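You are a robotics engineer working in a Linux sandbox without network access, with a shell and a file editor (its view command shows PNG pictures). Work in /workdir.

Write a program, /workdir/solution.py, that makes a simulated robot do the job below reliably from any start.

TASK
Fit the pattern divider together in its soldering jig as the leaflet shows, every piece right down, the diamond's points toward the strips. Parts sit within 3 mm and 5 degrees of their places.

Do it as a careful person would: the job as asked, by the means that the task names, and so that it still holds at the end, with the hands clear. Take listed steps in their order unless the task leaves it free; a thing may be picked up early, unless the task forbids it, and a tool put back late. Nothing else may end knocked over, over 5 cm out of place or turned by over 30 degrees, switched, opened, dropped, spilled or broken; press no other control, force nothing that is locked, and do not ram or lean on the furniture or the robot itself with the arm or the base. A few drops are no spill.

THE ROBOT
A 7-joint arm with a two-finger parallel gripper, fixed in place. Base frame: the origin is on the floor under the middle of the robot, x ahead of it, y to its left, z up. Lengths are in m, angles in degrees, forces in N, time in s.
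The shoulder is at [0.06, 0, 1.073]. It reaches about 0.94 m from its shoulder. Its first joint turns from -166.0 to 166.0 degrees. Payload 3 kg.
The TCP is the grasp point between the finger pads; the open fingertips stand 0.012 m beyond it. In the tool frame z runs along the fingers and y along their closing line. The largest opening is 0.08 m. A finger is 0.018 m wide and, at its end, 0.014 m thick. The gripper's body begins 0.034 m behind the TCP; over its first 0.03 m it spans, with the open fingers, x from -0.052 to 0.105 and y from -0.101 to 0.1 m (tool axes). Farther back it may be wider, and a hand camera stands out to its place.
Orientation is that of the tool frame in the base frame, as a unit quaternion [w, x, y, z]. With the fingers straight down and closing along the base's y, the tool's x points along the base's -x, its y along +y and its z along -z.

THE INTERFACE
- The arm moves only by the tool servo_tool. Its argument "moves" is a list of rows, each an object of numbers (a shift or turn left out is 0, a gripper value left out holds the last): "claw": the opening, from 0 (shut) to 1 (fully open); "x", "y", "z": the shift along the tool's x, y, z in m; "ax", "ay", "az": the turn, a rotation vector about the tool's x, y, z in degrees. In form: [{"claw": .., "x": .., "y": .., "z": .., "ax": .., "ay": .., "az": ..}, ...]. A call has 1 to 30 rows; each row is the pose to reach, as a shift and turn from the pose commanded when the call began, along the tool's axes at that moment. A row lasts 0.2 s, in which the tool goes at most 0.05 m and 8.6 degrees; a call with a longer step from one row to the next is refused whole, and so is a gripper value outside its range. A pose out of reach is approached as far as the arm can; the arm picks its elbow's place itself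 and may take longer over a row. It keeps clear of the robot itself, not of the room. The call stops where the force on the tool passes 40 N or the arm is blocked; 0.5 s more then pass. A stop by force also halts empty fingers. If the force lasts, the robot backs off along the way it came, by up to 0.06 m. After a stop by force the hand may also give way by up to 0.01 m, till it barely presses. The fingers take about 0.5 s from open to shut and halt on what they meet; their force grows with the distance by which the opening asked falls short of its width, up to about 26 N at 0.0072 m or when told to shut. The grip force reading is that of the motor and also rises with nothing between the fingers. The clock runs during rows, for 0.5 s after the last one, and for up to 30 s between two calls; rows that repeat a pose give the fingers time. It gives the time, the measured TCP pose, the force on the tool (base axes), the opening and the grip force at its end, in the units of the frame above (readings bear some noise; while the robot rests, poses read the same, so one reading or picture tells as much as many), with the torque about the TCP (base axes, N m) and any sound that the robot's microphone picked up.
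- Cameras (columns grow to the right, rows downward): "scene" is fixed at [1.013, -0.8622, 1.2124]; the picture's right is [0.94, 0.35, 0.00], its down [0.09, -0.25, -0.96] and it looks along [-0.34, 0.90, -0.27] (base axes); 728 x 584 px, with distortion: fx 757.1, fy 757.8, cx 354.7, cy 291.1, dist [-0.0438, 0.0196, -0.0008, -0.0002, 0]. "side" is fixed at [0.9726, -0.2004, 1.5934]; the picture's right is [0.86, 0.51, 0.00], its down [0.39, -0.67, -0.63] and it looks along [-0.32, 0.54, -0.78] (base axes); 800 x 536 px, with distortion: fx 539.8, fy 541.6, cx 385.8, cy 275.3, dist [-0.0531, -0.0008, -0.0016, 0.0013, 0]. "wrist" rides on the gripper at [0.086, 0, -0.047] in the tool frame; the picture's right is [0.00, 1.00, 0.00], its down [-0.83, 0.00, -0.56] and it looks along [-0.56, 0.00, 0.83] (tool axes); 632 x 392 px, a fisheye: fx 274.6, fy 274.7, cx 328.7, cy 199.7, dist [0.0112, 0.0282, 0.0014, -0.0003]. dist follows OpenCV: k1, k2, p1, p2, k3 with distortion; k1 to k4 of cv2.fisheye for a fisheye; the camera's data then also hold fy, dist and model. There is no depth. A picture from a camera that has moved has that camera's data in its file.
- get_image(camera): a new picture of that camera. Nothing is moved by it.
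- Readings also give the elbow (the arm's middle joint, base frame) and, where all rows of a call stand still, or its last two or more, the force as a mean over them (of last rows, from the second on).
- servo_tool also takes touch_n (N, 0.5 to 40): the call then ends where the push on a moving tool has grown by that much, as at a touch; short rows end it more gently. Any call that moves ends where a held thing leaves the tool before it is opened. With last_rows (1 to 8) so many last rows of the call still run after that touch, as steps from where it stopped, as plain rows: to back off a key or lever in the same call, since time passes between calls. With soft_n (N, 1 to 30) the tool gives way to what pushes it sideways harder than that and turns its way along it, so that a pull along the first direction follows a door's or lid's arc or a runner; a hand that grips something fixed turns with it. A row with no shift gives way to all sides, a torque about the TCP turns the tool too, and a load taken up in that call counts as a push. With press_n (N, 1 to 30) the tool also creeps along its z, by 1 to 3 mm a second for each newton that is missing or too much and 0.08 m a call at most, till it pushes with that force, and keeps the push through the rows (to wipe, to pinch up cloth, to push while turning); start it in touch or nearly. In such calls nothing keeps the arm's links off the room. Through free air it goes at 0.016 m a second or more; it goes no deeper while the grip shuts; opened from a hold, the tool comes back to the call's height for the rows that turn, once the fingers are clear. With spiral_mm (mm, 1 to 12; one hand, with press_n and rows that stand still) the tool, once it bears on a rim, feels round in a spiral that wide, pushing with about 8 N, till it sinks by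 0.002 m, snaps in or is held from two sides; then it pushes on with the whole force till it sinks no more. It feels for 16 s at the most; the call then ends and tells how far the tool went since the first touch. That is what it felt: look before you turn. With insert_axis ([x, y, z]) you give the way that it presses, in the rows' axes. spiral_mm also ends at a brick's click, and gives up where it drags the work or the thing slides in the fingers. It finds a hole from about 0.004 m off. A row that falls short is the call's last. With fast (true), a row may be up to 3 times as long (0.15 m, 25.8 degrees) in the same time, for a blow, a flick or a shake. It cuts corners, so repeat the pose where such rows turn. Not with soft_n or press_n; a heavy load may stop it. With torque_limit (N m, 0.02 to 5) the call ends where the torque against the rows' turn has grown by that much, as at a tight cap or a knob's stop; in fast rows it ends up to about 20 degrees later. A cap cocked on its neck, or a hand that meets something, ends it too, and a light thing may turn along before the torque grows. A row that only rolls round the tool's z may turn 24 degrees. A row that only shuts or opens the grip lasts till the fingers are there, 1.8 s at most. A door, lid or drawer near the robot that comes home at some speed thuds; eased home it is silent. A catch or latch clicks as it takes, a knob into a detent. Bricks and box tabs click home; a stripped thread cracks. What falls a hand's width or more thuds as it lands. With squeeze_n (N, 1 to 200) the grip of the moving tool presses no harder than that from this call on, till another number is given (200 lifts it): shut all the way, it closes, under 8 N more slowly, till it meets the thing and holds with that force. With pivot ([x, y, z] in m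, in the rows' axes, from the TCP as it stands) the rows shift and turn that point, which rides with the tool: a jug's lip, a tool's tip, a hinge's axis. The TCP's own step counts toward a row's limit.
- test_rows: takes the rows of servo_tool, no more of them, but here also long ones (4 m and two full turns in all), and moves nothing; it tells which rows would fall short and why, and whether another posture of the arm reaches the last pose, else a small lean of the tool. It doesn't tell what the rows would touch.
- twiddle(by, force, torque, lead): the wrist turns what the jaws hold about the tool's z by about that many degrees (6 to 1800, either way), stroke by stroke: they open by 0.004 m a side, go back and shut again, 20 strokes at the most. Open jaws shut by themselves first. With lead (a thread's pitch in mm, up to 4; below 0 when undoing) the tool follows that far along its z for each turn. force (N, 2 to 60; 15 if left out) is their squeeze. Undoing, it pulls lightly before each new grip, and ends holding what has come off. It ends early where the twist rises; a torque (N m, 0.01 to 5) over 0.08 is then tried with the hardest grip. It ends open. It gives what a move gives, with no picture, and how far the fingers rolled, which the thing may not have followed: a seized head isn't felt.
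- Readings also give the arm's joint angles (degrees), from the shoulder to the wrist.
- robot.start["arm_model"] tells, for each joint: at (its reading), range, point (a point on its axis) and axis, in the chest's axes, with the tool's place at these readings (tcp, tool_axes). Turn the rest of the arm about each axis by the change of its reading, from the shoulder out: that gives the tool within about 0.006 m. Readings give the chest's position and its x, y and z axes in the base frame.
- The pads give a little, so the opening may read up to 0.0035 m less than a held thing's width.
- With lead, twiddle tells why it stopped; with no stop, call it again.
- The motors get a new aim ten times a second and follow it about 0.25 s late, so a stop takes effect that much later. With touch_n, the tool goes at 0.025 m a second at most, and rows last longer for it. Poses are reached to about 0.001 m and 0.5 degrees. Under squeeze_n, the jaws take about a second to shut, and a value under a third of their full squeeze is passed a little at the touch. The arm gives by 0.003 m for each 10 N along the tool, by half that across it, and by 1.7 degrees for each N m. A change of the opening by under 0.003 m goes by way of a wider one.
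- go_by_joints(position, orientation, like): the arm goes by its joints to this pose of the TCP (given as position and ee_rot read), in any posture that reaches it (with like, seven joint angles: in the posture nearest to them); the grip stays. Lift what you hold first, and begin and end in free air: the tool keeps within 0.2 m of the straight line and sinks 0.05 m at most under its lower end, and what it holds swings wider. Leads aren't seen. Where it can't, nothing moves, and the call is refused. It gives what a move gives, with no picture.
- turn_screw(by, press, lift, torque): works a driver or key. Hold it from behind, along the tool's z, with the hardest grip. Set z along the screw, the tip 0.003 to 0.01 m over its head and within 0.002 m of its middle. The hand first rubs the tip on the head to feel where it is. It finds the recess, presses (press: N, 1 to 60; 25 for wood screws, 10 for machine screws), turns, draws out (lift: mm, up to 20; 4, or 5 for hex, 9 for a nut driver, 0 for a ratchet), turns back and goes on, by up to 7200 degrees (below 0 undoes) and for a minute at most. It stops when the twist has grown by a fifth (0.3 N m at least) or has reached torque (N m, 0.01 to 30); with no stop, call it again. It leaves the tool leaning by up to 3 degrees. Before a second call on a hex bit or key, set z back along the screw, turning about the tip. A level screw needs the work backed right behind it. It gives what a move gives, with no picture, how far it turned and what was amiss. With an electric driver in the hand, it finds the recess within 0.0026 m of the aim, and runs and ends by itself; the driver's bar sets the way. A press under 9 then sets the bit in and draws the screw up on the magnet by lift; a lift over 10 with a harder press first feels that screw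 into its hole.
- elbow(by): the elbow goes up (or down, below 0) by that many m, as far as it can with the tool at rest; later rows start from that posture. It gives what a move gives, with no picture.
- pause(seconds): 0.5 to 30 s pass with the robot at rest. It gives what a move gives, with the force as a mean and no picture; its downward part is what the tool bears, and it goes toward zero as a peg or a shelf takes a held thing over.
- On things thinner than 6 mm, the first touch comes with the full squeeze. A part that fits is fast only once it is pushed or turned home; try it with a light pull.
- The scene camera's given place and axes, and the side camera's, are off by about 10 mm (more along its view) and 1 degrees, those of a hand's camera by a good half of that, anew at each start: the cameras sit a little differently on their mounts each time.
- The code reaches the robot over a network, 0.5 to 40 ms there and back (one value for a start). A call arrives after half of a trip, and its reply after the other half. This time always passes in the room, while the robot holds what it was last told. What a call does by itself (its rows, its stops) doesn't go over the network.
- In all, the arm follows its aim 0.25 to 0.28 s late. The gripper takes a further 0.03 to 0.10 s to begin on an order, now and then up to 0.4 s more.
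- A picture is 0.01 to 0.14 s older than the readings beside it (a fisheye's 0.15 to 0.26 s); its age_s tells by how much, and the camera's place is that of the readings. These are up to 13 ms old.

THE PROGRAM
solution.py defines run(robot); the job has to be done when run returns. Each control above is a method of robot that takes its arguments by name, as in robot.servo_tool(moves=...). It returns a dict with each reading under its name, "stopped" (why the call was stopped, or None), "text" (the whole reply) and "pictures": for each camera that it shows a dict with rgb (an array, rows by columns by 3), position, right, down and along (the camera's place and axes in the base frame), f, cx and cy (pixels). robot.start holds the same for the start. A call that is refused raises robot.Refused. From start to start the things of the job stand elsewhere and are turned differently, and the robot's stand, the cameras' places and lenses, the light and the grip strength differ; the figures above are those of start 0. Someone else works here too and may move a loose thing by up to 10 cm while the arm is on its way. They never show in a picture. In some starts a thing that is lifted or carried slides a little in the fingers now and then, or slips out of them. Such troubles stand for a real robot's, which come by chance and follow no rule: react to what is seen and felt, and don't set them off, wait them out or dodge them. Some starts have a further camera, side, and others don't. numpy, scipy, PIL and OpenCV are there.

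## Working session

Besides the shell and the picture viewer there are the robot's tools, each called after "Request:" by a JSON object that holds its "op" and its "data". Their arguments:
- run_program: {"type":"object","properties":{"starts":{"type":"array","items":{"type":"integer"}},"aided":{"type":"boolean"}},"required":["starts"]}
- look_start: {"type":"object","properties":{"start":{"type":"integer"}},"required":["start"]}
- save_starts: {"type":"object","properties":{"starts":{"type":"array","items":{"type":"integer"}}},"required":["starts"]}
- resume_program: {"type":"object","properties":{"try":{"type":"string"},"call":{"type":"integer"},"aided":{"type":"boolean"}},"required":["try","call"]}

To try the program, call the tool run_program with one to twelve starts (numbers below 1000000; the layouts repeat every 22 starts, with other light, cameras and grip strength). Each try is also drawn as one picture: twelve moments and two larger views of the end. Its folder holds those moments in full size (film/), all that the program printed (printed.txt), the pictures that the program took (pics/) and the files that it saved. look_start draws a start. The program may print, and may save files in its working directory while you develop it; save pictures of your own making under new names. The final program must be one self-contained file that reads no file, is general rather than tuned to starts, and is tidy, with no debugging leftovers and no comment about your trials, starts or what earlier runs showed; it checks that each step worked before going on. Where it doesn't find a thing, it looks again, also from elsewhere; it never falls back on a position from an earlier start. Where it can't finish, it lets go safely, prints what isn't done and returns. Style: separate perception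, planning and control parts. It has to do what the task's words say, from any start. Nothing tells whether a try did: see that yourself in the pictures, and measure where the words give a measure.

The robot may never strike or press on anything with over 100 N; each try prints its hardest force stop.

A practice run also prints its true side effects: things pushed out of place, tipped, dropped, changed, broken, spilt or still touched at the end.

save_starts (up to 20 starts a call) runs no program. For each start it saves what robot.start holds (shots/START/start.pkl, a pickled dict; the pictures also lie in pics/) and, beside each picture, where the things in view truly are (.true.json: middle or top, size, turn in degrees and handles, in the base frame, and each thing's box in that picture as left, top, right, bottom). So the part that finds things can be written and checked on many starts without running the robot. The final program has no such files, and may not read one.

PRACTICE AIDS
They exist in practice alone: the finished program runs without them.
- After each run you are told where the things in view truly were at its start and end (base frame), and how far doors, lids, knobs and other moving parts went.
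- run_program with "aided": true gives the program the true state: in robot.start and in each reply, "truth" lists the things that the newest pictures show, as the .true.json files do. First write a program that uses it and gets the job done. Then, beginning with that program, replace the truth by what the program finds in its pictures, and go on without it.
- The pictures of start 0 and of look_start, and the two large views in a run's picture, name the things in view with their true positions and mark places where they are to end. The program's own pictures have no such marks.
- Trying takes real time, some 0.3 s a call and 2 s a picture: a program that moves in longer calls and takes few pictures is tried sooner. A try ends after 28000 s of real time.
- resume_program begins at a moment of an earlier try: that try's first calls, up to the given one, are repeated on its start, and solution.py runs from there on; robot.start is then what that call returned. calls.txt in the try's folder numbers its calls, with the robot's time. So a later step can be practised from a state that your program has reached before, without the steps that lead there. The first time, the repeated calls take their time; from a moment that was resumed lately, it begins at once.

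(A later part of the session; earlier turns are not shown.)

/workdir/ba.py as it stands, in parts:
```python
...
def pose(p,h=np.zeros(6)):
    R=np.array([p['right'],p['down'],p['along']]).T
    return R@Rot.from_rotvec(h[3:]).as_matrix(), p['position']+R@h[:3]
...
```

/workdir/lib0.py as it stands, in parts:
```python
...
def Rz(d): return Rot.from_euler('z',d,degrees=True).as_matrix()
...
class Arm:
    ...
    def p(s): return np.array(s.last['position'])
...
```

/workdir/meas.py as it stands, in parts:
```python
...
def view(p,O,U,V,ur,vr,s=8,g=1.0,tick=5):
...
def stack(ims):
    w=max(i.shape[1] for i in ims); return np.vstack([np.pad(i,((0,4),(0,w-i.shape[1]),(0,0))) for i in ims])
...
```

View /workdir/v/a.png

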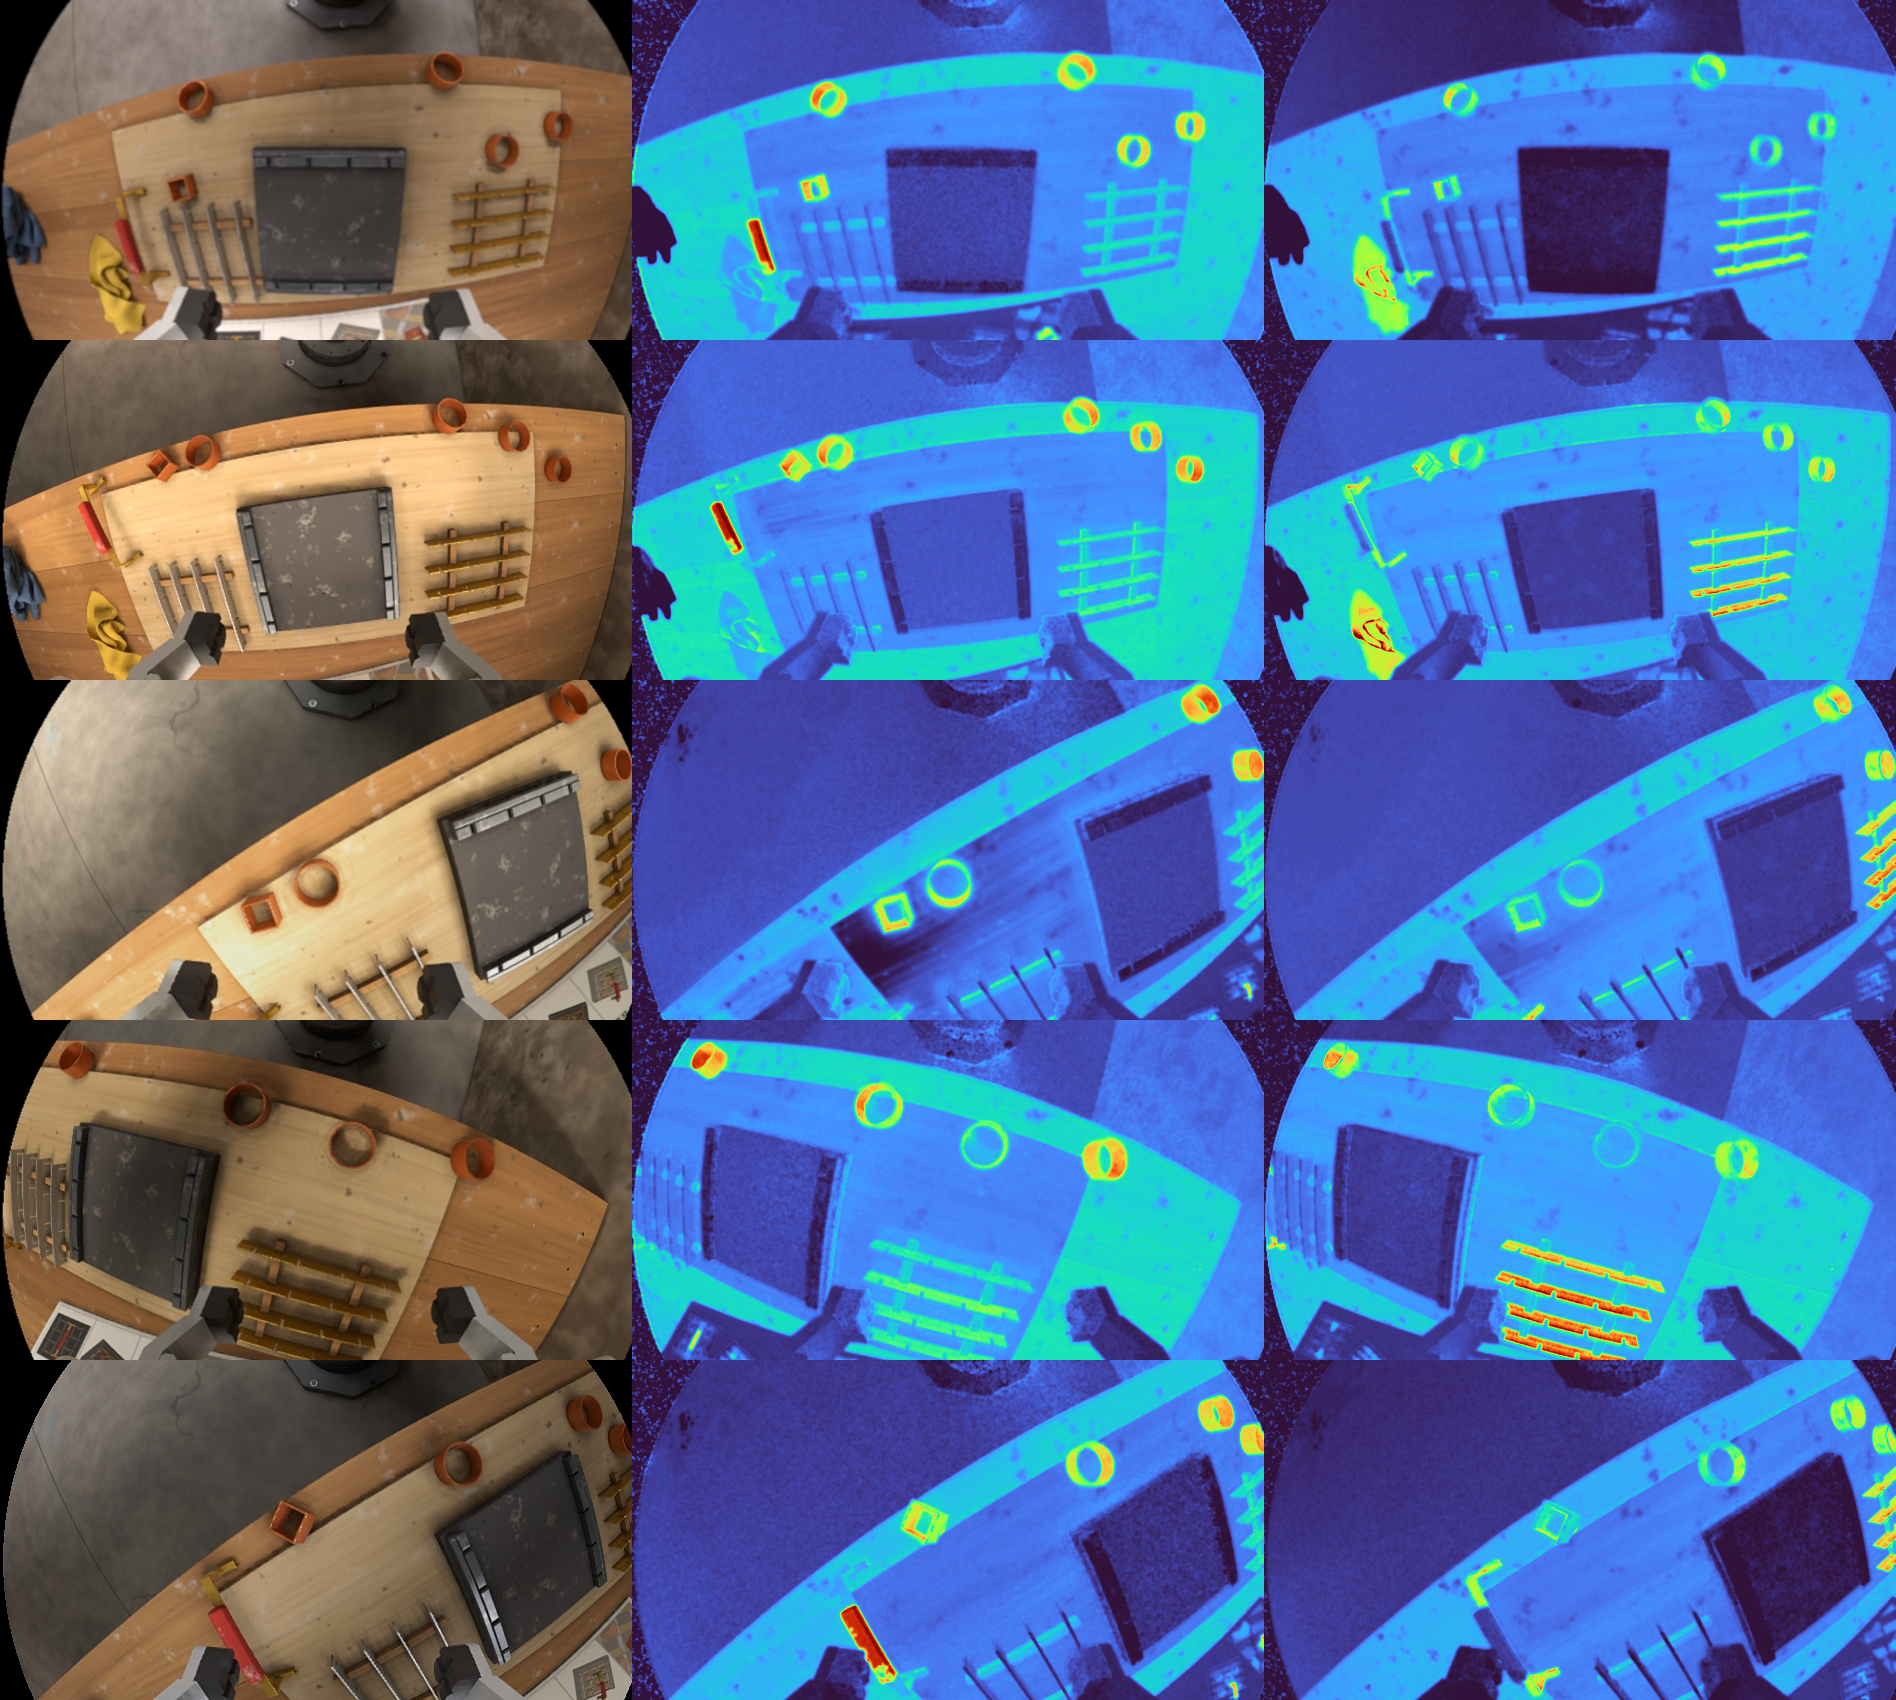

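```bash
cd /workdir; python3 - <<'E'
from meas import *
rows=[]
for i,cam in ((0,'scene'),(14,'scene'),(4,'side'),(7,'side'),(19,'side'),(13,'side'),(5,'scene'),(16,'side')):
    s=pickle.load(open(f'shots/{i}/start.pkl','rb')); p=s['pictures'][cam]; R,c=pose(p)
    X=(np.array(s['position'])+[0,0,0.04]-c)@R; u=p['f']*X[0]/X[2]+p['cx']; v=p['fy']*X[1]/X[2]+p['cy']; k=400/(0.26*p['f']/X[2])
    M=np.array([[k,0,200-k*u],[0,k,170-k*v]])
    im=cv2.warpAffine(p['rgb'][...,::-1],M,(400,340),flags=cv2.INTER_CUBIC)
    B=np.array([[x,y,z] for x in(.052,-.105) for y in(-.101,.1) for z in(.034,.064)])+s['position']
    X=(B-c)@R; q=np.c_[p['f']*X[:,0]/X[:,2]+p['cx'],p['fy']*X[:,1]/X[:,2]+p['cy']]*k+M[:,2]
    for a in range(8):
        for b in (1,2,4):
            if not a&b: cv2.line(im,tuple(q[a].astype(int)),tuple(q[a|b].astype(int)),(0,255,0),1)
    rows.append(im)
top=np.vstack([np.hstack(rows[:4]),np.hstack(rows[4:])])
f=cv2.resize(np.hstack([P[16]['rgb'][270:392,230:430],P[18]['rgb'][270:392,230:430]])[...,::-1],None,fx=4,fy=4,interpolation=cv2.INTER_CUBIC)
f=(255*(f/255.)**.6).astype('u1')
L3=pickle.load(open('runs/003_start0/log.pkl','rb')); Q=[r['pictures']['wrist'] for r in L3]
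Rh=Rz(162)@Rot.from_euler('x',-3.4,degrees=True).as_matrix(); C=np.array([0.85,0.064,0.776])
a=view(Q[11],C+Rh[:,0]*0.023,Rh[:,1],-Rh[:,2],(-90,90),(10,36))
b=view(P[15],C+Rh[:,0]*0.023,Rh[:,1],-Rh[:,2],(-90,90),(10,36))
c=view(Q[11],C+Rh[:,2]*0.031,Rh[:,1],Rh[:,0],(-90,90),(-14,20))
d=view(P[15],C+Rh[:,2]*0.031,Rh[:,1],Rh[:,0],(-90,90),(-14,20))
cv2.imwrite('v/a.png',stack([top,f,a,b,c,d]))
E
```

```text
(no output)
```

View /workdir/v/a.png

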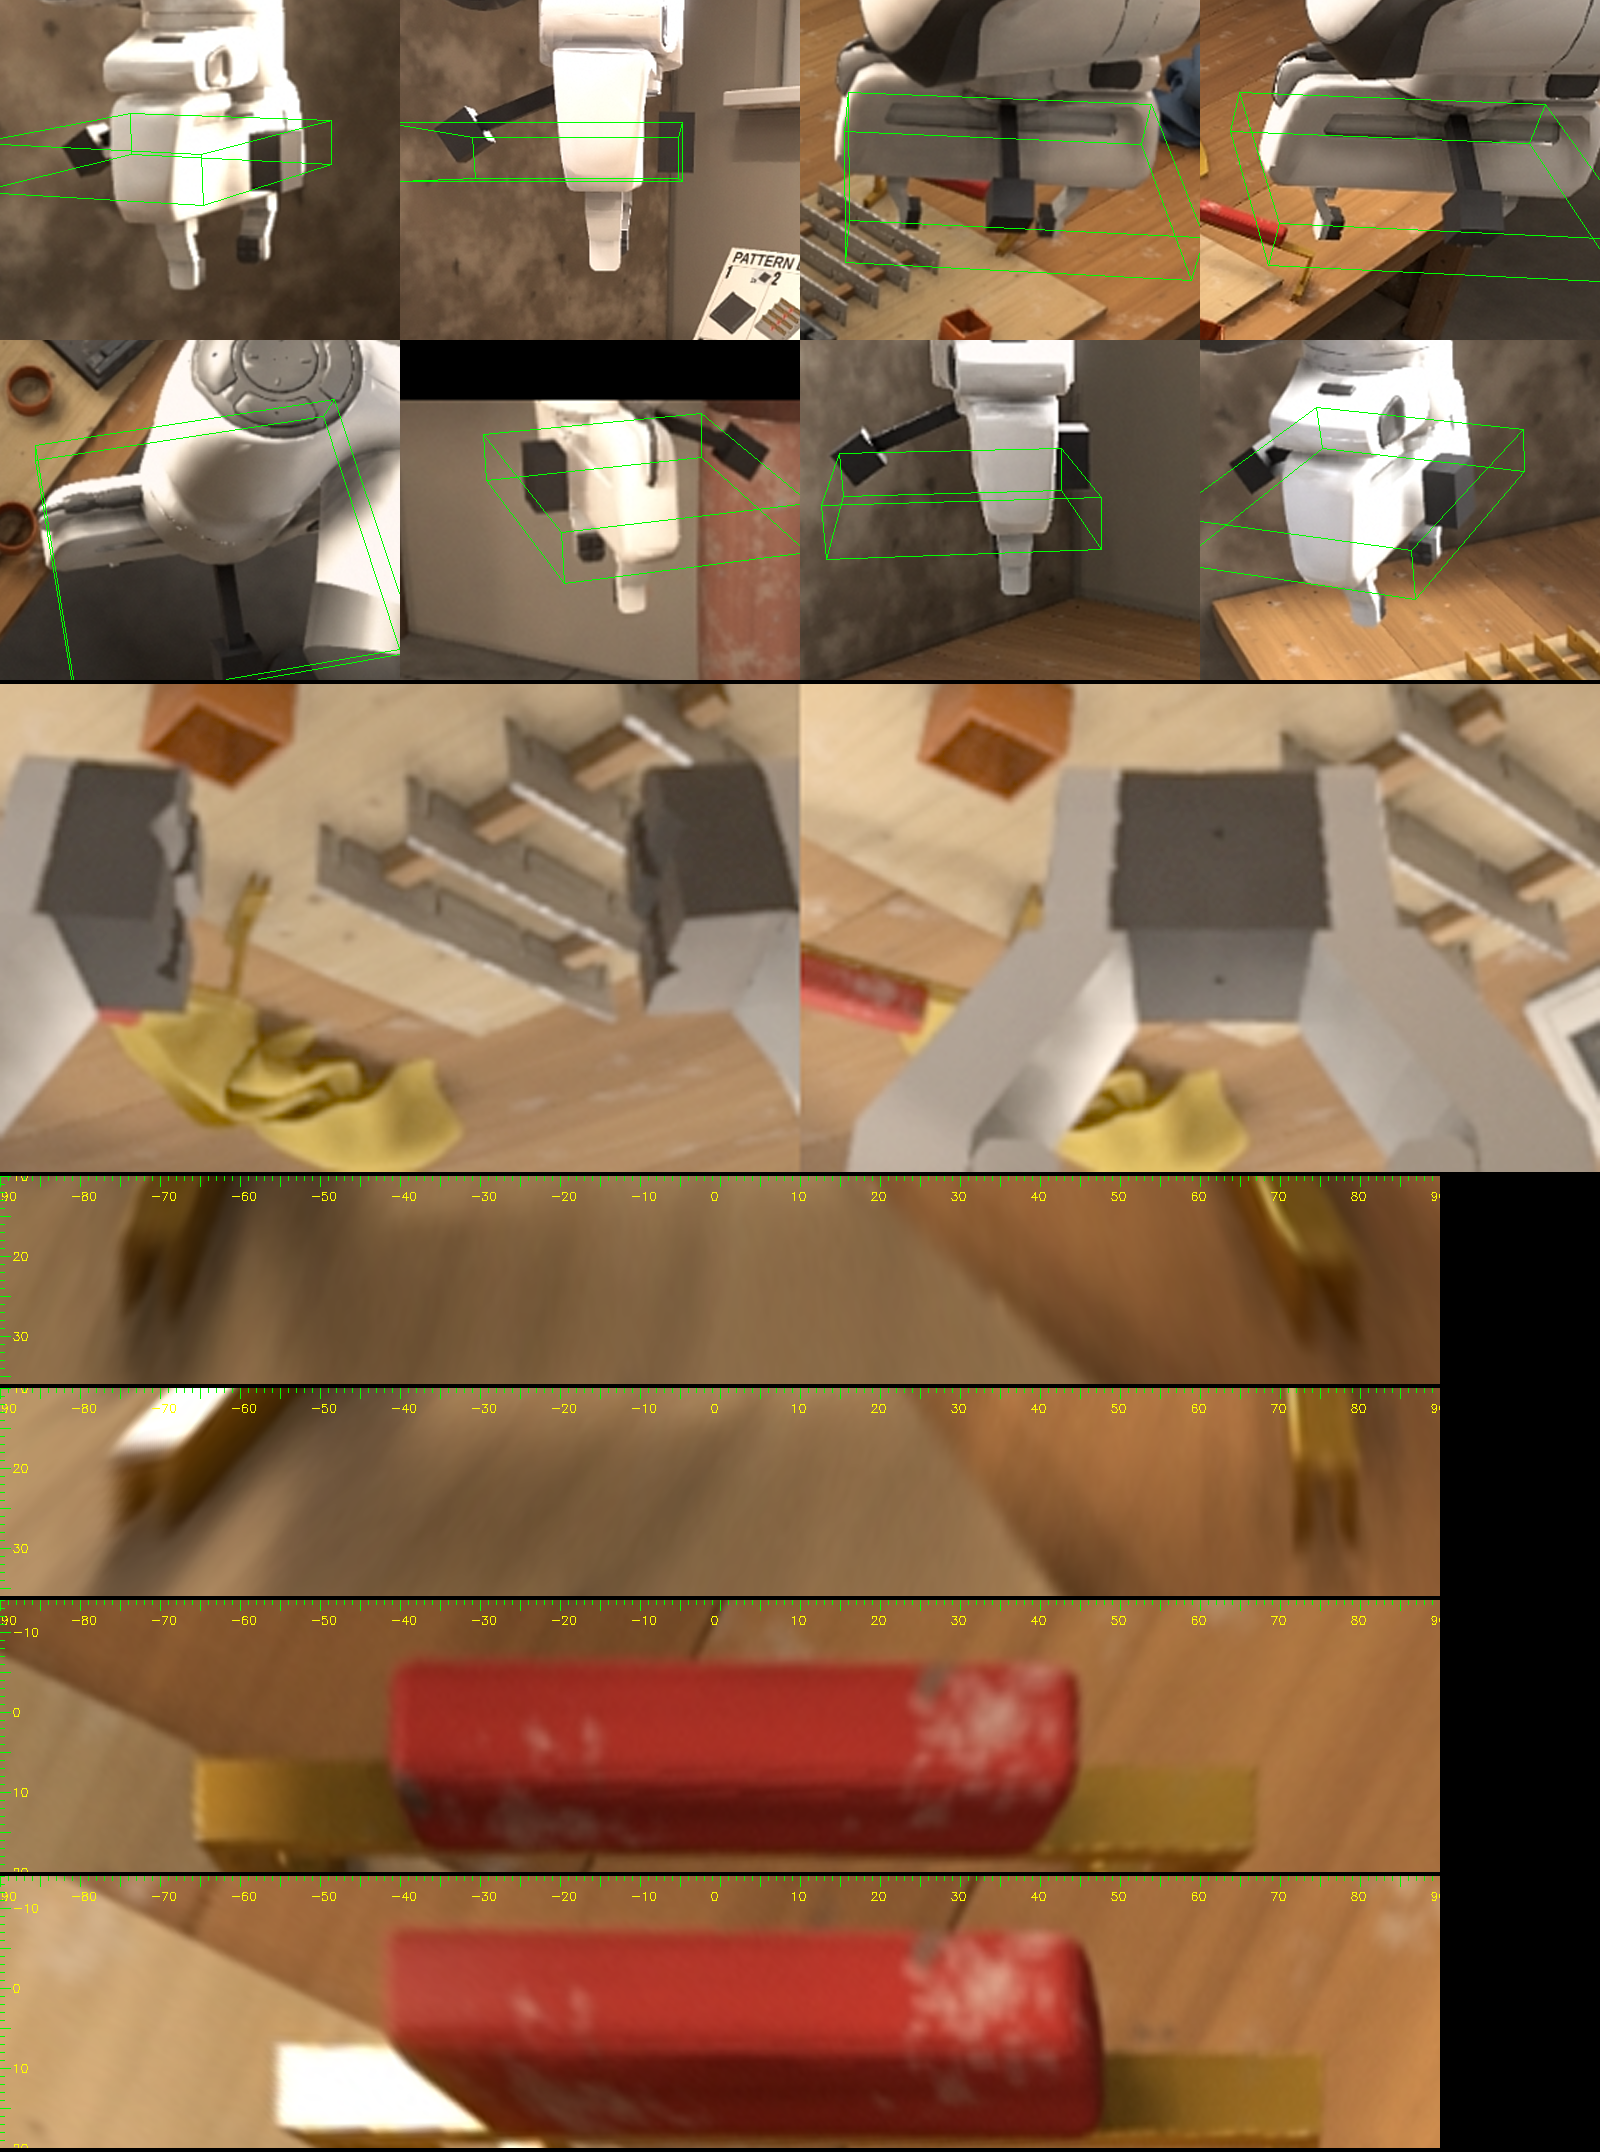

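```bash
cd /workdir; mkdir -p src; cat > src/a_geom.py <<'E'
"""Fit the pattern divider together in its soldering jig.

The program has five parts: geometry, part models, perception, planning and control; the job
itself follows at the end. Poses are 4 x 4 matrices in the base frame, lengths are in metres.
"""
import itertools
from dataclasses import dataclass, field

import cv2
import numpy as np
from scipy import ndimage, optimize, signal
from scipy.spatial.transform import Rotation

# =============================================================================================
# Geometry
# =============================================================================================

MM = 0.001
UP = np.array([0.0, 0.0, 1.0])


def frame(rotation=None, position=None):
    pose = np.eye(4)
    if rotation is not None:
        pose[:3, :3] = rotation
    if position is not None:
        pose[:3, 3] = position
    return pose


def shift(x=0.0, y=0.0, z=0.0):
    return frame(position=(x, y, z))


def turn(axis, degrees):
    return frame(Rotation.from_euler(axis, degrees, degrees=True).as_matrix())


def invert(pose):
    return frame(pose[:3, :3].T, -pose[:3, :3].T @ pose[:3, 3])


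def apply(pose, points):
    return np.asarray(points) @ pose[:3, :3].T + pose[:3, 3]


def nudge(pose, step):
    """The pose after a shift (step[:3]) and a turn about its own origin (step[3:]), base axes."""
    return frame(Rotation.from_rotvec(step[3:]).as_matrix() @ pose[:3, :3], pose[:3, 3] + step[:3])


def difference(start, end):
    """The step that nudges start to end."""
    spin = Rotation.from_matrix(end[:3, :3] @ start[:3, :3].T).as_rotvec()
    return np.r_[end[:3, 3] - start[:3, 3], spin]


def separation(first, second):
    """Distance (m) and angle (degrees) between two poses."""
    step = difference(first, second)
    return np.linalg.norm(step[:3]), np.degrees(np.linalg.norm(step[3:]))


def unit(vectors):
    return vectors / np.maximum(np.linalg.norm(vectors, axis=-1, keepdims=True), 1e-12)


def heading(vector):
    return np.degrees(np.arctan2(vector[1], vector[0]))


def tilt(pose):
    """Degrees between the pose's z axis and the vertical."""
    return np.degrees(np.arccos(np.clip(pose[2, 2], -1, 1)))


def wrap(degrees, period=360.0):
    return (degrees + period / 2) % period - period / 2


class Boxes:
    """A set of oriented boxes, for lines of sight and for clearances."""

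    def __init__(self, poses=(), halves=()):
        self.poses = np.reshape(poses, (-1, 4, 4))
        self.halves = np.reshape(halves, (-1, 3))

    @classmethod
    def spanning(cls, *spans):
        """Boxes given as (x0, x1, y0, y1, z0, z1) in millimetres."""
        spans = np.reshape(spans, (-1, 3, 2)) * MM
        return cls([frame(position=middle) for middle in spans.mean(2)], np.ptp(spans, axis=2) / 2)

    @classmethod
    def union(cls, sets):
        sets = [cls(), *sets]
        return cls(np.concatenate([s.poses for s in sets]), np.concatenate([s.halves for s in sets]))

    def placed(self, pose):
        return Boxes(pose @ self.poses, self.halves)

    def near(self, points, reach):
        """Those boxes that may come within reach of the points' bounding box."""
        extent = np.einsum("bij,bj->bi", np.abs(self.poses[:, :3, :3]), self.halves) + reach
        middles = self.poses[:, :3, 3]
        keep = np.all((middles + extent > points.min(0)) & (middles - extent < points.max(0)), 1)
        return Boxes(self.poses[keep], self.halves[keep])

    def local(self, points):
        return (points[None] - self.poses[:, None, :3, 3]) @ self.poses[:, :3, :3]

    def hide(self, points, eye):
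        """Which points cannot be seen from the eye."""
        if not len(points):
            return np.zeros(0, bool)
        boxes = self.near(np.vstack([points, eye]), 0.0)
        start = boxes.local(points + unit(eye - points) * 0.5 * MM)
        ray = boxes.local(eye[None]) - start
        ray[np.abs(ray) < 1e-9] = 1e-9
        half = boxes.halves[:, None] - 0.25 * MM
        first, second = (-half - start) / ray, (half - start) / ray
        enter, leave = np.minimum(first, second).max(2), np.maximum(first, second).min(2)
        return np.any((enter < leave) & (leave > 0) & (enter < 1), axis=0)

    def distance(self, points, limit):
        """The least distance of the points from the boxes (negative inside), at most limit."""
        boxes = self.near(points, limit)
        if not len(boxes.poses):
            return limit
        excess = np.abs(boxes.local(points)) - boxes.halves[:, None]
        signed = np.linalg.norm(np.maximum(excess, 0), axis=2) + np.minimum(excess.max(2), 0)
        return min(limit, signed.min())

    def skin(self, spacing):
        """Points spread over the boxes' surfaces."""
        points = []
        for pose, half in zip(self.poses, self.halves):
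            ticks = [np.linspace(-1, 1, int(np.ceil(2 * h / spacing)) + 1) for h in half]
            grid = np.stack(np.meshgrid(*ticks), -1).reshape(-1, 3)
            points.append(apply(pose, grid[np.abs(grid).max(1) > 0.999] * half))
        return np.concatenate(points)

E
cat > src/b_models.py <<'E'

# =============================================================================================
# Models of the parts and of the hand (sizes in millimetres, origins in the parts' middles)
# =============================================================================================

GRID = (-75, -25, 25, 75)       # where the strips run in the jig
PART_HEIGHT = 26 * MM           # of strips, rings and diamond
JIG_FLOOR = 20 * MM             # above the jig's underside, which is its origin
COMB_HEIGHT = 12 * MM
BOARD_THICKNESS = 9 * MM


class Shape:
    """A part as edge samples (for fitting) and boxes (for sight lines and clearances)."""

    def __init__(self, name, colour, boxes):
        self.name, self.colour, self.boxes = name, colour, boxes
        self.edges = np.zeros((0, 4, 3))    # point, tangent, and the normals of the two faces
        self.skin = boxes.skin(6 * MM)
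        self.radius = np.linalg.norm(self.skin, axis=1).max()

    def add_prism(self, axes, outline, low, high, spacing=3.0):
        """Edges of an anticlockwise outline in two axes, drawn out along the third."""
        basis = np.eye(3)[["xyz".index(axis) for axis in axes]]
        corners = np.array(outline, float) @ basis[:2]
        sides = np.roll(corners, -1, 0) - corners
        normals = unit(sides @ basis[:2].T[:, ::-1] * (1, -1)) @ basis[:2]
        samples = []

        def add(start, span, first, second):
            count = int(np.linalg.norm(span) / spacing + 0.6)
            for k in range(count):
                samples.append([(start + span * (k + 0.5) / count) * MM, unit(span), first, second])

        for i, corner in enumerate(corners):
            add(corner + basis[2] * low, sides[i], normals[i], -basis[2])
            add(corner + basis[2] * high, sides[i], normals[i], basis[2])
            add(corner + basis[2] * low, basis[2] * (high - low), normals[i], normals[i - 1])
        self.edges = np.concatenate([self.edges, samples])
        return self


def rectangle(a0, a1, b0, b1):
    return [(a0, b0), (a1, b0), (a1, b1), (a0, b1)]


def rounded(a0, a1, b0, b1, radius):
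    outline = []
    for k, (a, b) in enumerate(rectangle(a0 + radius, a1 - radius, b0 + radius, b1 - radius)):
        for angle in np.radians(180 + 90 * k + np.array([0, 22.5, 45, 67.5, 90])):
            outline.append((a + radius * np.cos(angle), b + radius * np.sin(angle)))
    return outline


def slotted(half_length, low, high, depth, width, chamfer):
    """Outline of a plate with four chamfered slots in its upper edge."""
    outline = [(-half_length, low), (half_length, low), (half_length, high)]
    for middle in GRID[::-1]:
        side = [(width / 2 + chamfer, high), (width / 2, high - 1.3 * chamfer), (width / 2, high - depth)]
        outline += [(middle + a, b) for a, b in side] + [(middle - a, b) for a, b in side[::-1]]
    return outline + [(-half_length, high)]


def teeth(half_length, width):
    """The stretches between the four slots."""
    ends = [-half_length] + [m + s * width / 2 for m in GRID for s in (-1, 1)] + [half_length]
    return list(zip(ends[::2], ends[1::2]))


def strip_shape(name, colour, half_length, slots_up):
    sign = 1 if slots_up else -1
    spans = [(-half_length, half_length, -1, 1, -13 * sign, -0.5 * sign)]
    spans += [(a, b, -1, 1, -13, 13) for a, b in teeth(half_length, 3.4)]
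    outline = [(a, sign * b) for a, b in slotted(half_length, -13, 13, 13.5, 3.4, 1.6)][::sign]
    return Shape(name, colour, Boxes.spanning(*spans)).add_prism("xzy", outline, -1, 1, 2.5)


def tube_shape(name, sides, width, wall):
    """A short upright tube whose section is a regular polygon, width across its flats."""
    count = min(sides, 16)
    half = ((wall / 2, width / 2 * np.tan(np.pi / count), 13),) * count
    poses = [turn("z", 360 * k / count) @ shift(x=(width - wall) / 2 * MM) for k in range(count)]
    shape = Shape(name, "copper", Boxes(poses, np.array(half) * MM))
    angles = 2 * np.pi * (np.arange(sides) + 0.5) / sides
    circle = np.c_[np.cos(angles), np.sin(angles)] / np.cos(np.pi / sides)
    shape.add_prism("xyz", circle * width / 2, -13, 13, 2.5)
    return shape.add_prism("xyz", circle[::-1] * (width / 2 - wall), -13, 13, 2.5)


def jig_shape():
    spans = [(-108, 108, -100, 100, 0, 19), (-106, 106, -98, 98, 0, 20)]
    spans += [(s * 85, s * 95.5, a, b, 20, 32) for s in (-1, 1) for a, b in teeth(95, 3.4)]
    spans += [(s * 96, s * 104, -95, 95, 20, 32) for s in (-1, 1)]
    shape = Shape("jig", "grey", Boxes.spanning(*spans))
    shape.add_prism("xyz", rectangle(-107.7, 107.7, -99.7, 99.7), 0.5, 19.3, 4.0)
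    for low, high in ((85, 95.5), (-95.5, -85)):
        shape.add_prism("yzx", slotted(95, 20, 32, 11.9, 3.4, 1.8), low, high)
    for low, high in ((96.8, 103.7), (-103.7, -96.8)):
        shape.add_prism("xyz", rectangle(low, high, -95, 95), 20, 32, 4.0)
    return shape


def handle_shape():
    """The bridge runs along x; its two channel feet run along y."""
    spans = [(-44, 44, -8, 8, 15, 31), (-76, 76, -6, 6, 13, 15)]
    for s in (-1, 1):
        spans += [(s * 74, s * 76, -6, 6, -21, 15), (s * 71, s * 79, -23, 23, -23, -21),
                  (s * 71, s * 73, -23, 23, -31, -21), (s * 77, s * 79, -23, 23, -31, -21)]
    shape = Shape("handle", "red", Boxes.spanning(*spans))
    shape.add_prism("yzx", rounded(-8, 8, 15, 31, 3), -43.5, 43.5)
    arch = [(74, -21), (76, -21), (76, 15), (-76, 15), (-76, -21), (-74, -21), (-74, 13), (74, 13)]
    shape.add_prism("xzy", arch, -6, 6)
    channel = [(2, -31), (4, -31), (4, -21), (-4, -21), (-4, -31), (-2, -31), (-2, -23), (2, -23)]
    for middle in (-75, 75):
        shape.add_prism("xzy", [(middle + a, b) for a, b in channel], -23, 23, 2.5)
    return shape


JIG = jig_shape()
LONG_STRIP = strip_shape("long strip", "brass", 95, slots_up=True)
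CROSS_STRIP = strip_shape("cross strip", "tin", 83, slots_up=False)
RING = tube_shape("ring", 48, 46, 2)
DIAMOND = tube_shape("diamond", 4, 32, 2)
HANDLE = handle_shape()

DOWN = turn("y", 180)           # the tool with its fingers straight down
FULL_OPENING = 80 * MM
CAMERA_PLACE = np.array([0.086, 0.0, -0.047])
CAMERA_AXIS = unit(np.array([-0.56, 0.0, 0.83]))
PALM = Boxes.spanning((-26, 26, -102, 102, -64, -34), (-34, 34, -104, 104, -110, -64),
                      (-54, -26, -20, 20, -85, -38), (72, 112, -18, 18, -78, -34),
                      (-50, 50, -50, 50, -220, -110))


def finger_boxes(opening, margin=0.0):
    gap, m = opening / MM / 2, margin / MM
    spans = []
    for s in (-1, 1):
        spans += [(-9 - m, 9 + m, s * (gap - m), s * (gap + 14 + m), -10, 12 + m),
                  (-10 - m, 10 + m, s * (gap + 5 - m), s * (gap + 21 + m), -19, -9),
                  (-11 - m, 11 + m, s * (gap + 5 - m), s * (gap + 27 + m), -36, -18)]
    return Boxes.spanning(*spans)

E
cat > src/c_percep.py <<'E'

# =============================================================================================
# Perception
# =============================================================================================

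class Mount:
    """How far the hand camera really sits from its reported pose (a pose in camera axes)."""

    def __init__(self):
        self.error = np.eye(4)


class View:
    """One picture with its camera. A hand picture also knows the tool's pose and opening."""

    def __init__(self, picture, mount=None, tool=None, opening=0.0):
        self.rgb = np.asarray(picture["rgb"], np.uint8)
        axes = np.array([picture["right"], picture["down"], picture["along"]], float).T
        self.reported = frame(Rotation.from_matrix(axes).as_matrix(), picture["position"])
        self.mount, self.tool, self.opening = mount or Mount(), tool, opening
        self.focal = np.array([picture["f"], picture.get("fy", picture["f"])])
        self.centre = np.array([picture["cx"], picture["cy"]])
        self.dist = np.array(picture.get("dist", np.zeros(5)), float)
        self.fisheye = picture.get("model") == "fisheye"
        self.cache = {}

    @property
    def camera(self):
        return self.reported @ self.mount.error

    @property
    def eye(self):
        return self.camera[:3, 3]

    def lens(self, angle):
        return 1 + sum(k * angle ** (2 * i + 2) for i, k in enumerate(self.dist[:4]))

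    def project(self, points):
        """Pixels of the points, and which of them lie inside the picture."""
        local = apply(invert(self.camera), points)
        radius = np.maximum(np.hypot(local[..., 0], local[..., 1]), 1e-9)
        angle = np.arctan2(radius, local[..., 2])
        if self.fisheye:
            spread = angle * self.lens(angle)
        else:
            slope = np.tan(np.minimum(angle, 1.2))
            spread = slope * (1 + self.dist[0] * slope ** 2 + self.dist[1] * slope ** 4)
        pixels = local[..., :2] * (spread / radius)[..., None] * self.focal + self.centre
        inside = (angle < 1.08) & np.all((pixels > 2) & (pixels < np.array(self.rgb.shape[1::-1]) - 3), -1)
        return pixels, inside

    def rays(self, pixels):
        """Directions of fisheye pixels, in camera axes."""
        offset = (pixels - self.centre) / self.focal
        spread = angle = np.linalg.norm(offset, axis=-1, keepdims=True)
        for _ in range(8):
            angle = spread / self.lens(angle)
        return np.concatenate([unit(offset) * np.sin(angle), np.cos(angle)], -1)

    def hand(self):
        """What of the hand may stand in the picture."""
        if self.tool is None:
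            return Boxes()
        body = Boxes.spanning((-30, 30, -104, 104, -70, -33))
        return Boxes.union([finger_boxes(self.opening, 1.5 * MM), body]).placed(self.tool)

    def usable(self):
        """A picture that is 1 where the scene shows, and 0 at the hand and the lens's rim."""
        if "usable" not in self.cache:
            mask = np.ones(self.rgb.shape[:2], np.float32)
            if self.tool is not None:
                rows, columns = np.mgrid[0:mask.shape[0]:4, 0:mask.shape[1]:4]
                rays = self.rays(np.stack([columns, rows], -1).reshape(-1, 2) + 1.5)
                hidden = self.hand().hide(apply(self.camera, rays * 0.25), self.eye) | (rays[:, 2] < 0.47)
                hidden = ndimage.binary_dilation(hidden.reshape(rows.shape), iterations=2)
                mask -= np.kron(hidden, np.ones((4, 4)))[:mask.shape[0], :mask.shape[1]]
            self.cache["usable"] = mask
        return self.cache["usable"]

    def smooth(self):
        if "smooth" not in self.cache:
            self.cache["smooth"] = cv2.GaussianBlur(self.rgb.astype(np.float32), (0, 0), 0.6)
        return self.cache["smooth"]


def sample(image, pixels):
    """The image's values at pixels of any shape, interpolated."""
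    flat = np.asarray(pixels, np.float32).reshape(-1, 2)
    padded = np.pad(flat, ((0, -len(flat) % 1024), (0, 0))).reshape(-1, 1024, 2)
    values = cv2.remap(image, padded, None, cv2.INTER_LINEAR, borderMode=cv2.BORDER_REPLICATE)
    return values.reshape(-1, *image.shape[2:])[:len(flat)].reshape(*np.shape(pixels)[:-1], *image.shape[2:])


def plan_grid(middle, half_size, cell, height):
    """Points of a level square, as rows along y by columns along x."""
    ticks = np.arange(-half_size, half_size, cell)
    x, y = np.meshgrid(middle[0] + ticks, middle[1] + ticks)
    return np.stack([x, y, np.full_like(x, height)], -1)


def calibrate_mount(views, middle):
    """Set the views' mount so that marks around middle agree between the views.

    Returns the marks' places and the median disagreement in pixels.
    """
    grid = plan_grid(middle, 0.33, 0.7 * MM, middle[2])
    sift, marks = cv2.SIFT_create(2500, contrastThreshold=0.008), []
    for view in views:
        pixels, inside = view.project(grid)
        plan = sample(view.rgb, pixels)
        mask = ndimage.minimum_filter(inside & (sample(view.usable(), pixels) > 0.9), 15)
        keys, looks = sift.detectAndCompute(cv2.cvtColor(plan, cv2.COLOR_RGB2GRAY), mask.astype(np.uint8))
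        small = [i for i, key in enumerate(keys) if key.size < 10]
        spots = np.reshape([keys[i].pt for i in small], (-1, 2)) - 0.25
        if len(small) > 2:
            marks.append((view, spots, view.rays(sample(pixels.astype(np.float32), spots)), looks[small]))
    cameras, rays = [], []
    for one, other in itertools.combinations(marks, 2):
        for best, second in cv2.BFMatcher().knnMatch(one[3], other[3], k=2):
            i, j = best.queryIdx, best.trainIdx
            if best.distance < 0.72 * second.distance and np.linalg.norm(one[1][i] - other[1][j]) < 70:
                cameras.append((one[0].reported, other[0].reported))
                rays.append((one[2][i], other[2][j]))
    if len(rays) < 60:
        return np.zeros((0, 3)), np.inf
    cameras, rays = np.array(cameras), np.array(rays)

    def sight_lines(step):
        poses = cameras @ nudge(np.eye(4), step)
        ways = np.einsum("nkij,nkj->nki", poses[..., :3, :3], rays)
        return poses[:, 0, :3, 3], poses[:, 1, :3, 3] - poses[:, 0, :3, 3], ways[:, 0], ways[:, 1]

    def misses(step):
        _, base, first, second = sight_lines(step)
        lever = np.sqrt(np.sum(np.cross(base, first) ** 2 + np.cross(base, second) ** 2, axis=1))
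        return np.sum(base * np.cross(first, second), axis=1) / lever * views[0].focal[0]

    step = np.zeros(6)
    for scale in (5, 1, 0.3):
        step = optimize.least_squares(misses, step, loss="cauchy", f_scale=scale, x_scale=MM).x
    views[0].mount.error = nudge(np.eye(4), step)
    for view in views:
        view.cache.pop("usable", None)
    eye, base, first, second = sight_lines(step)
    normal = np.cross(first, second)
    depth = np.sum(np.cross(base, second) * normal, axis=1) / np.sum(normal ** 2, axis=1)
    good = (np.abs(misses(step)) < 0.5) & (np.linalg.norm(normal, axis=1) > 0.3)
    return (eye + first * depth[:, None])[good], np.median(np.abs(misses(step)))

E
cat > build.sh <<'E'
#!/bin/bash
cd /workdir; cat src/[a-z]_*.py > core.py
if [ "$1" = final ]; then cp core.py solution.py; elif [ -n "$1" ]; then cat core.py "$@" > solution.py; fi
E
chmod +x build.sh; ./build.sh
cat > dev.py <<'E'
from core import *
import pickle,time
np.set_printoptions(suppress=True,linewidth=170,precision=3)
def rd(s):
    q=s['ee_rot']; return frame(Rotation.from_quat([*q[1:],q[0]]).as_matrix(),s['position'])
def survey(i):
    S=pickle.load(open(f'runs/007_start{i}/survey.pkl','rb')); m=Mount()
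    V=[View(v['pic'],m,rd(v['state']),v['state']['grip_width']) for v in S['views']]
    return V,S['truth0']
E
cat > t1.py <<'E'
from dev import *
H={}
for i in range(11):
    V,T=survey(i); J=[t for t in T if 'jig' in t['name']][0]['centre']; t=time.time()
    X,e=calibrate_mount(V,np.array(J)); s=difference(np.eye(4),V[0].mount.error); H[i]=V[0].mount.error
    z=X[:,2]*1000
    print(i,len(X),round(e,3),s[:3]*1000,np.degrees(s[3:]),[(np.median(z[abs(z-a)<2.5]).round(2),int(np.sum(abs(z-a)<2.5))) for a in(749,769)],round(time.time()-t,1))
pickle.dump(H,open('H.pkl','wb'))
E
python3 t1.py
```

```text
0 1371 0.17 [-1.904  1.267  2.98 ] [-0.043  0.07  -0.382] [(np.float64(748.75), 246), (np.float64(768.93), 980)] 3.2
1 1181 0.141 [1.926 0.257 6.749] [-0.174 -0.127  0.616] [(np.float64(749.93), 134), (np.float64(770.0), 855)] 3.0
2 1609 0.124 [-2.321  0.152 -2.919] [ 0.299 -0.272  0.187] [(np.float64(749.27), 225), (np.float64(769.39), 1181)] 3.0
3 811 0.169 [-0.168 -0.299  0.251] [-0.146 -0.063  0.062] [(np.float64(749.3), 99), (np.float64(769.37), 621)] 2.2
4 1453 0.141 [ 2.844 -2.515 -7.034] [-0.006 -0.297 -0.179] [(np.float64(748.53), 240), (np.float64(768.61), 1014)] 3.7
5 1830 0.134 [-1.578 -1.38   3.926] [-0.408 -0.138 -0.343] [(np.float64(748.23), 234), (np.float64(768.45), 1386)] 2.8
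6 751 0.143 [ 3.506 -0.466  1.034] [ 0.277 -0.286 -0.089] [(np.float64(748.74), 60), (np.float64(768.82), 568)] 2.9
7 2300 0.117 [  5.646   3.389 -17.045] [0.518 0.354 0.133] [(np.float64(749.46), 418), (np.float64(769.44), 1635)] 3.9
8 1917 0.125 [4.269 0.88  1.146] [-0.207  0.331 -0.263] [(np.float64(747.69), 170), (np.float64(767.74), 1542)] 3.7
9 2502 0.128 [-4.065  4.86  11.679] [-0.194  0.358  0.015] [(np.float64(748.3), 302), (np.float64(768.47), 1924)] 3.8
10 1559 0.156 [-2.791  5.674 -9.042] [-0.115 -0.504 -0.242] [(np.float64(749.23), 333), (np.float64(769.35), 976)] 3.0
```

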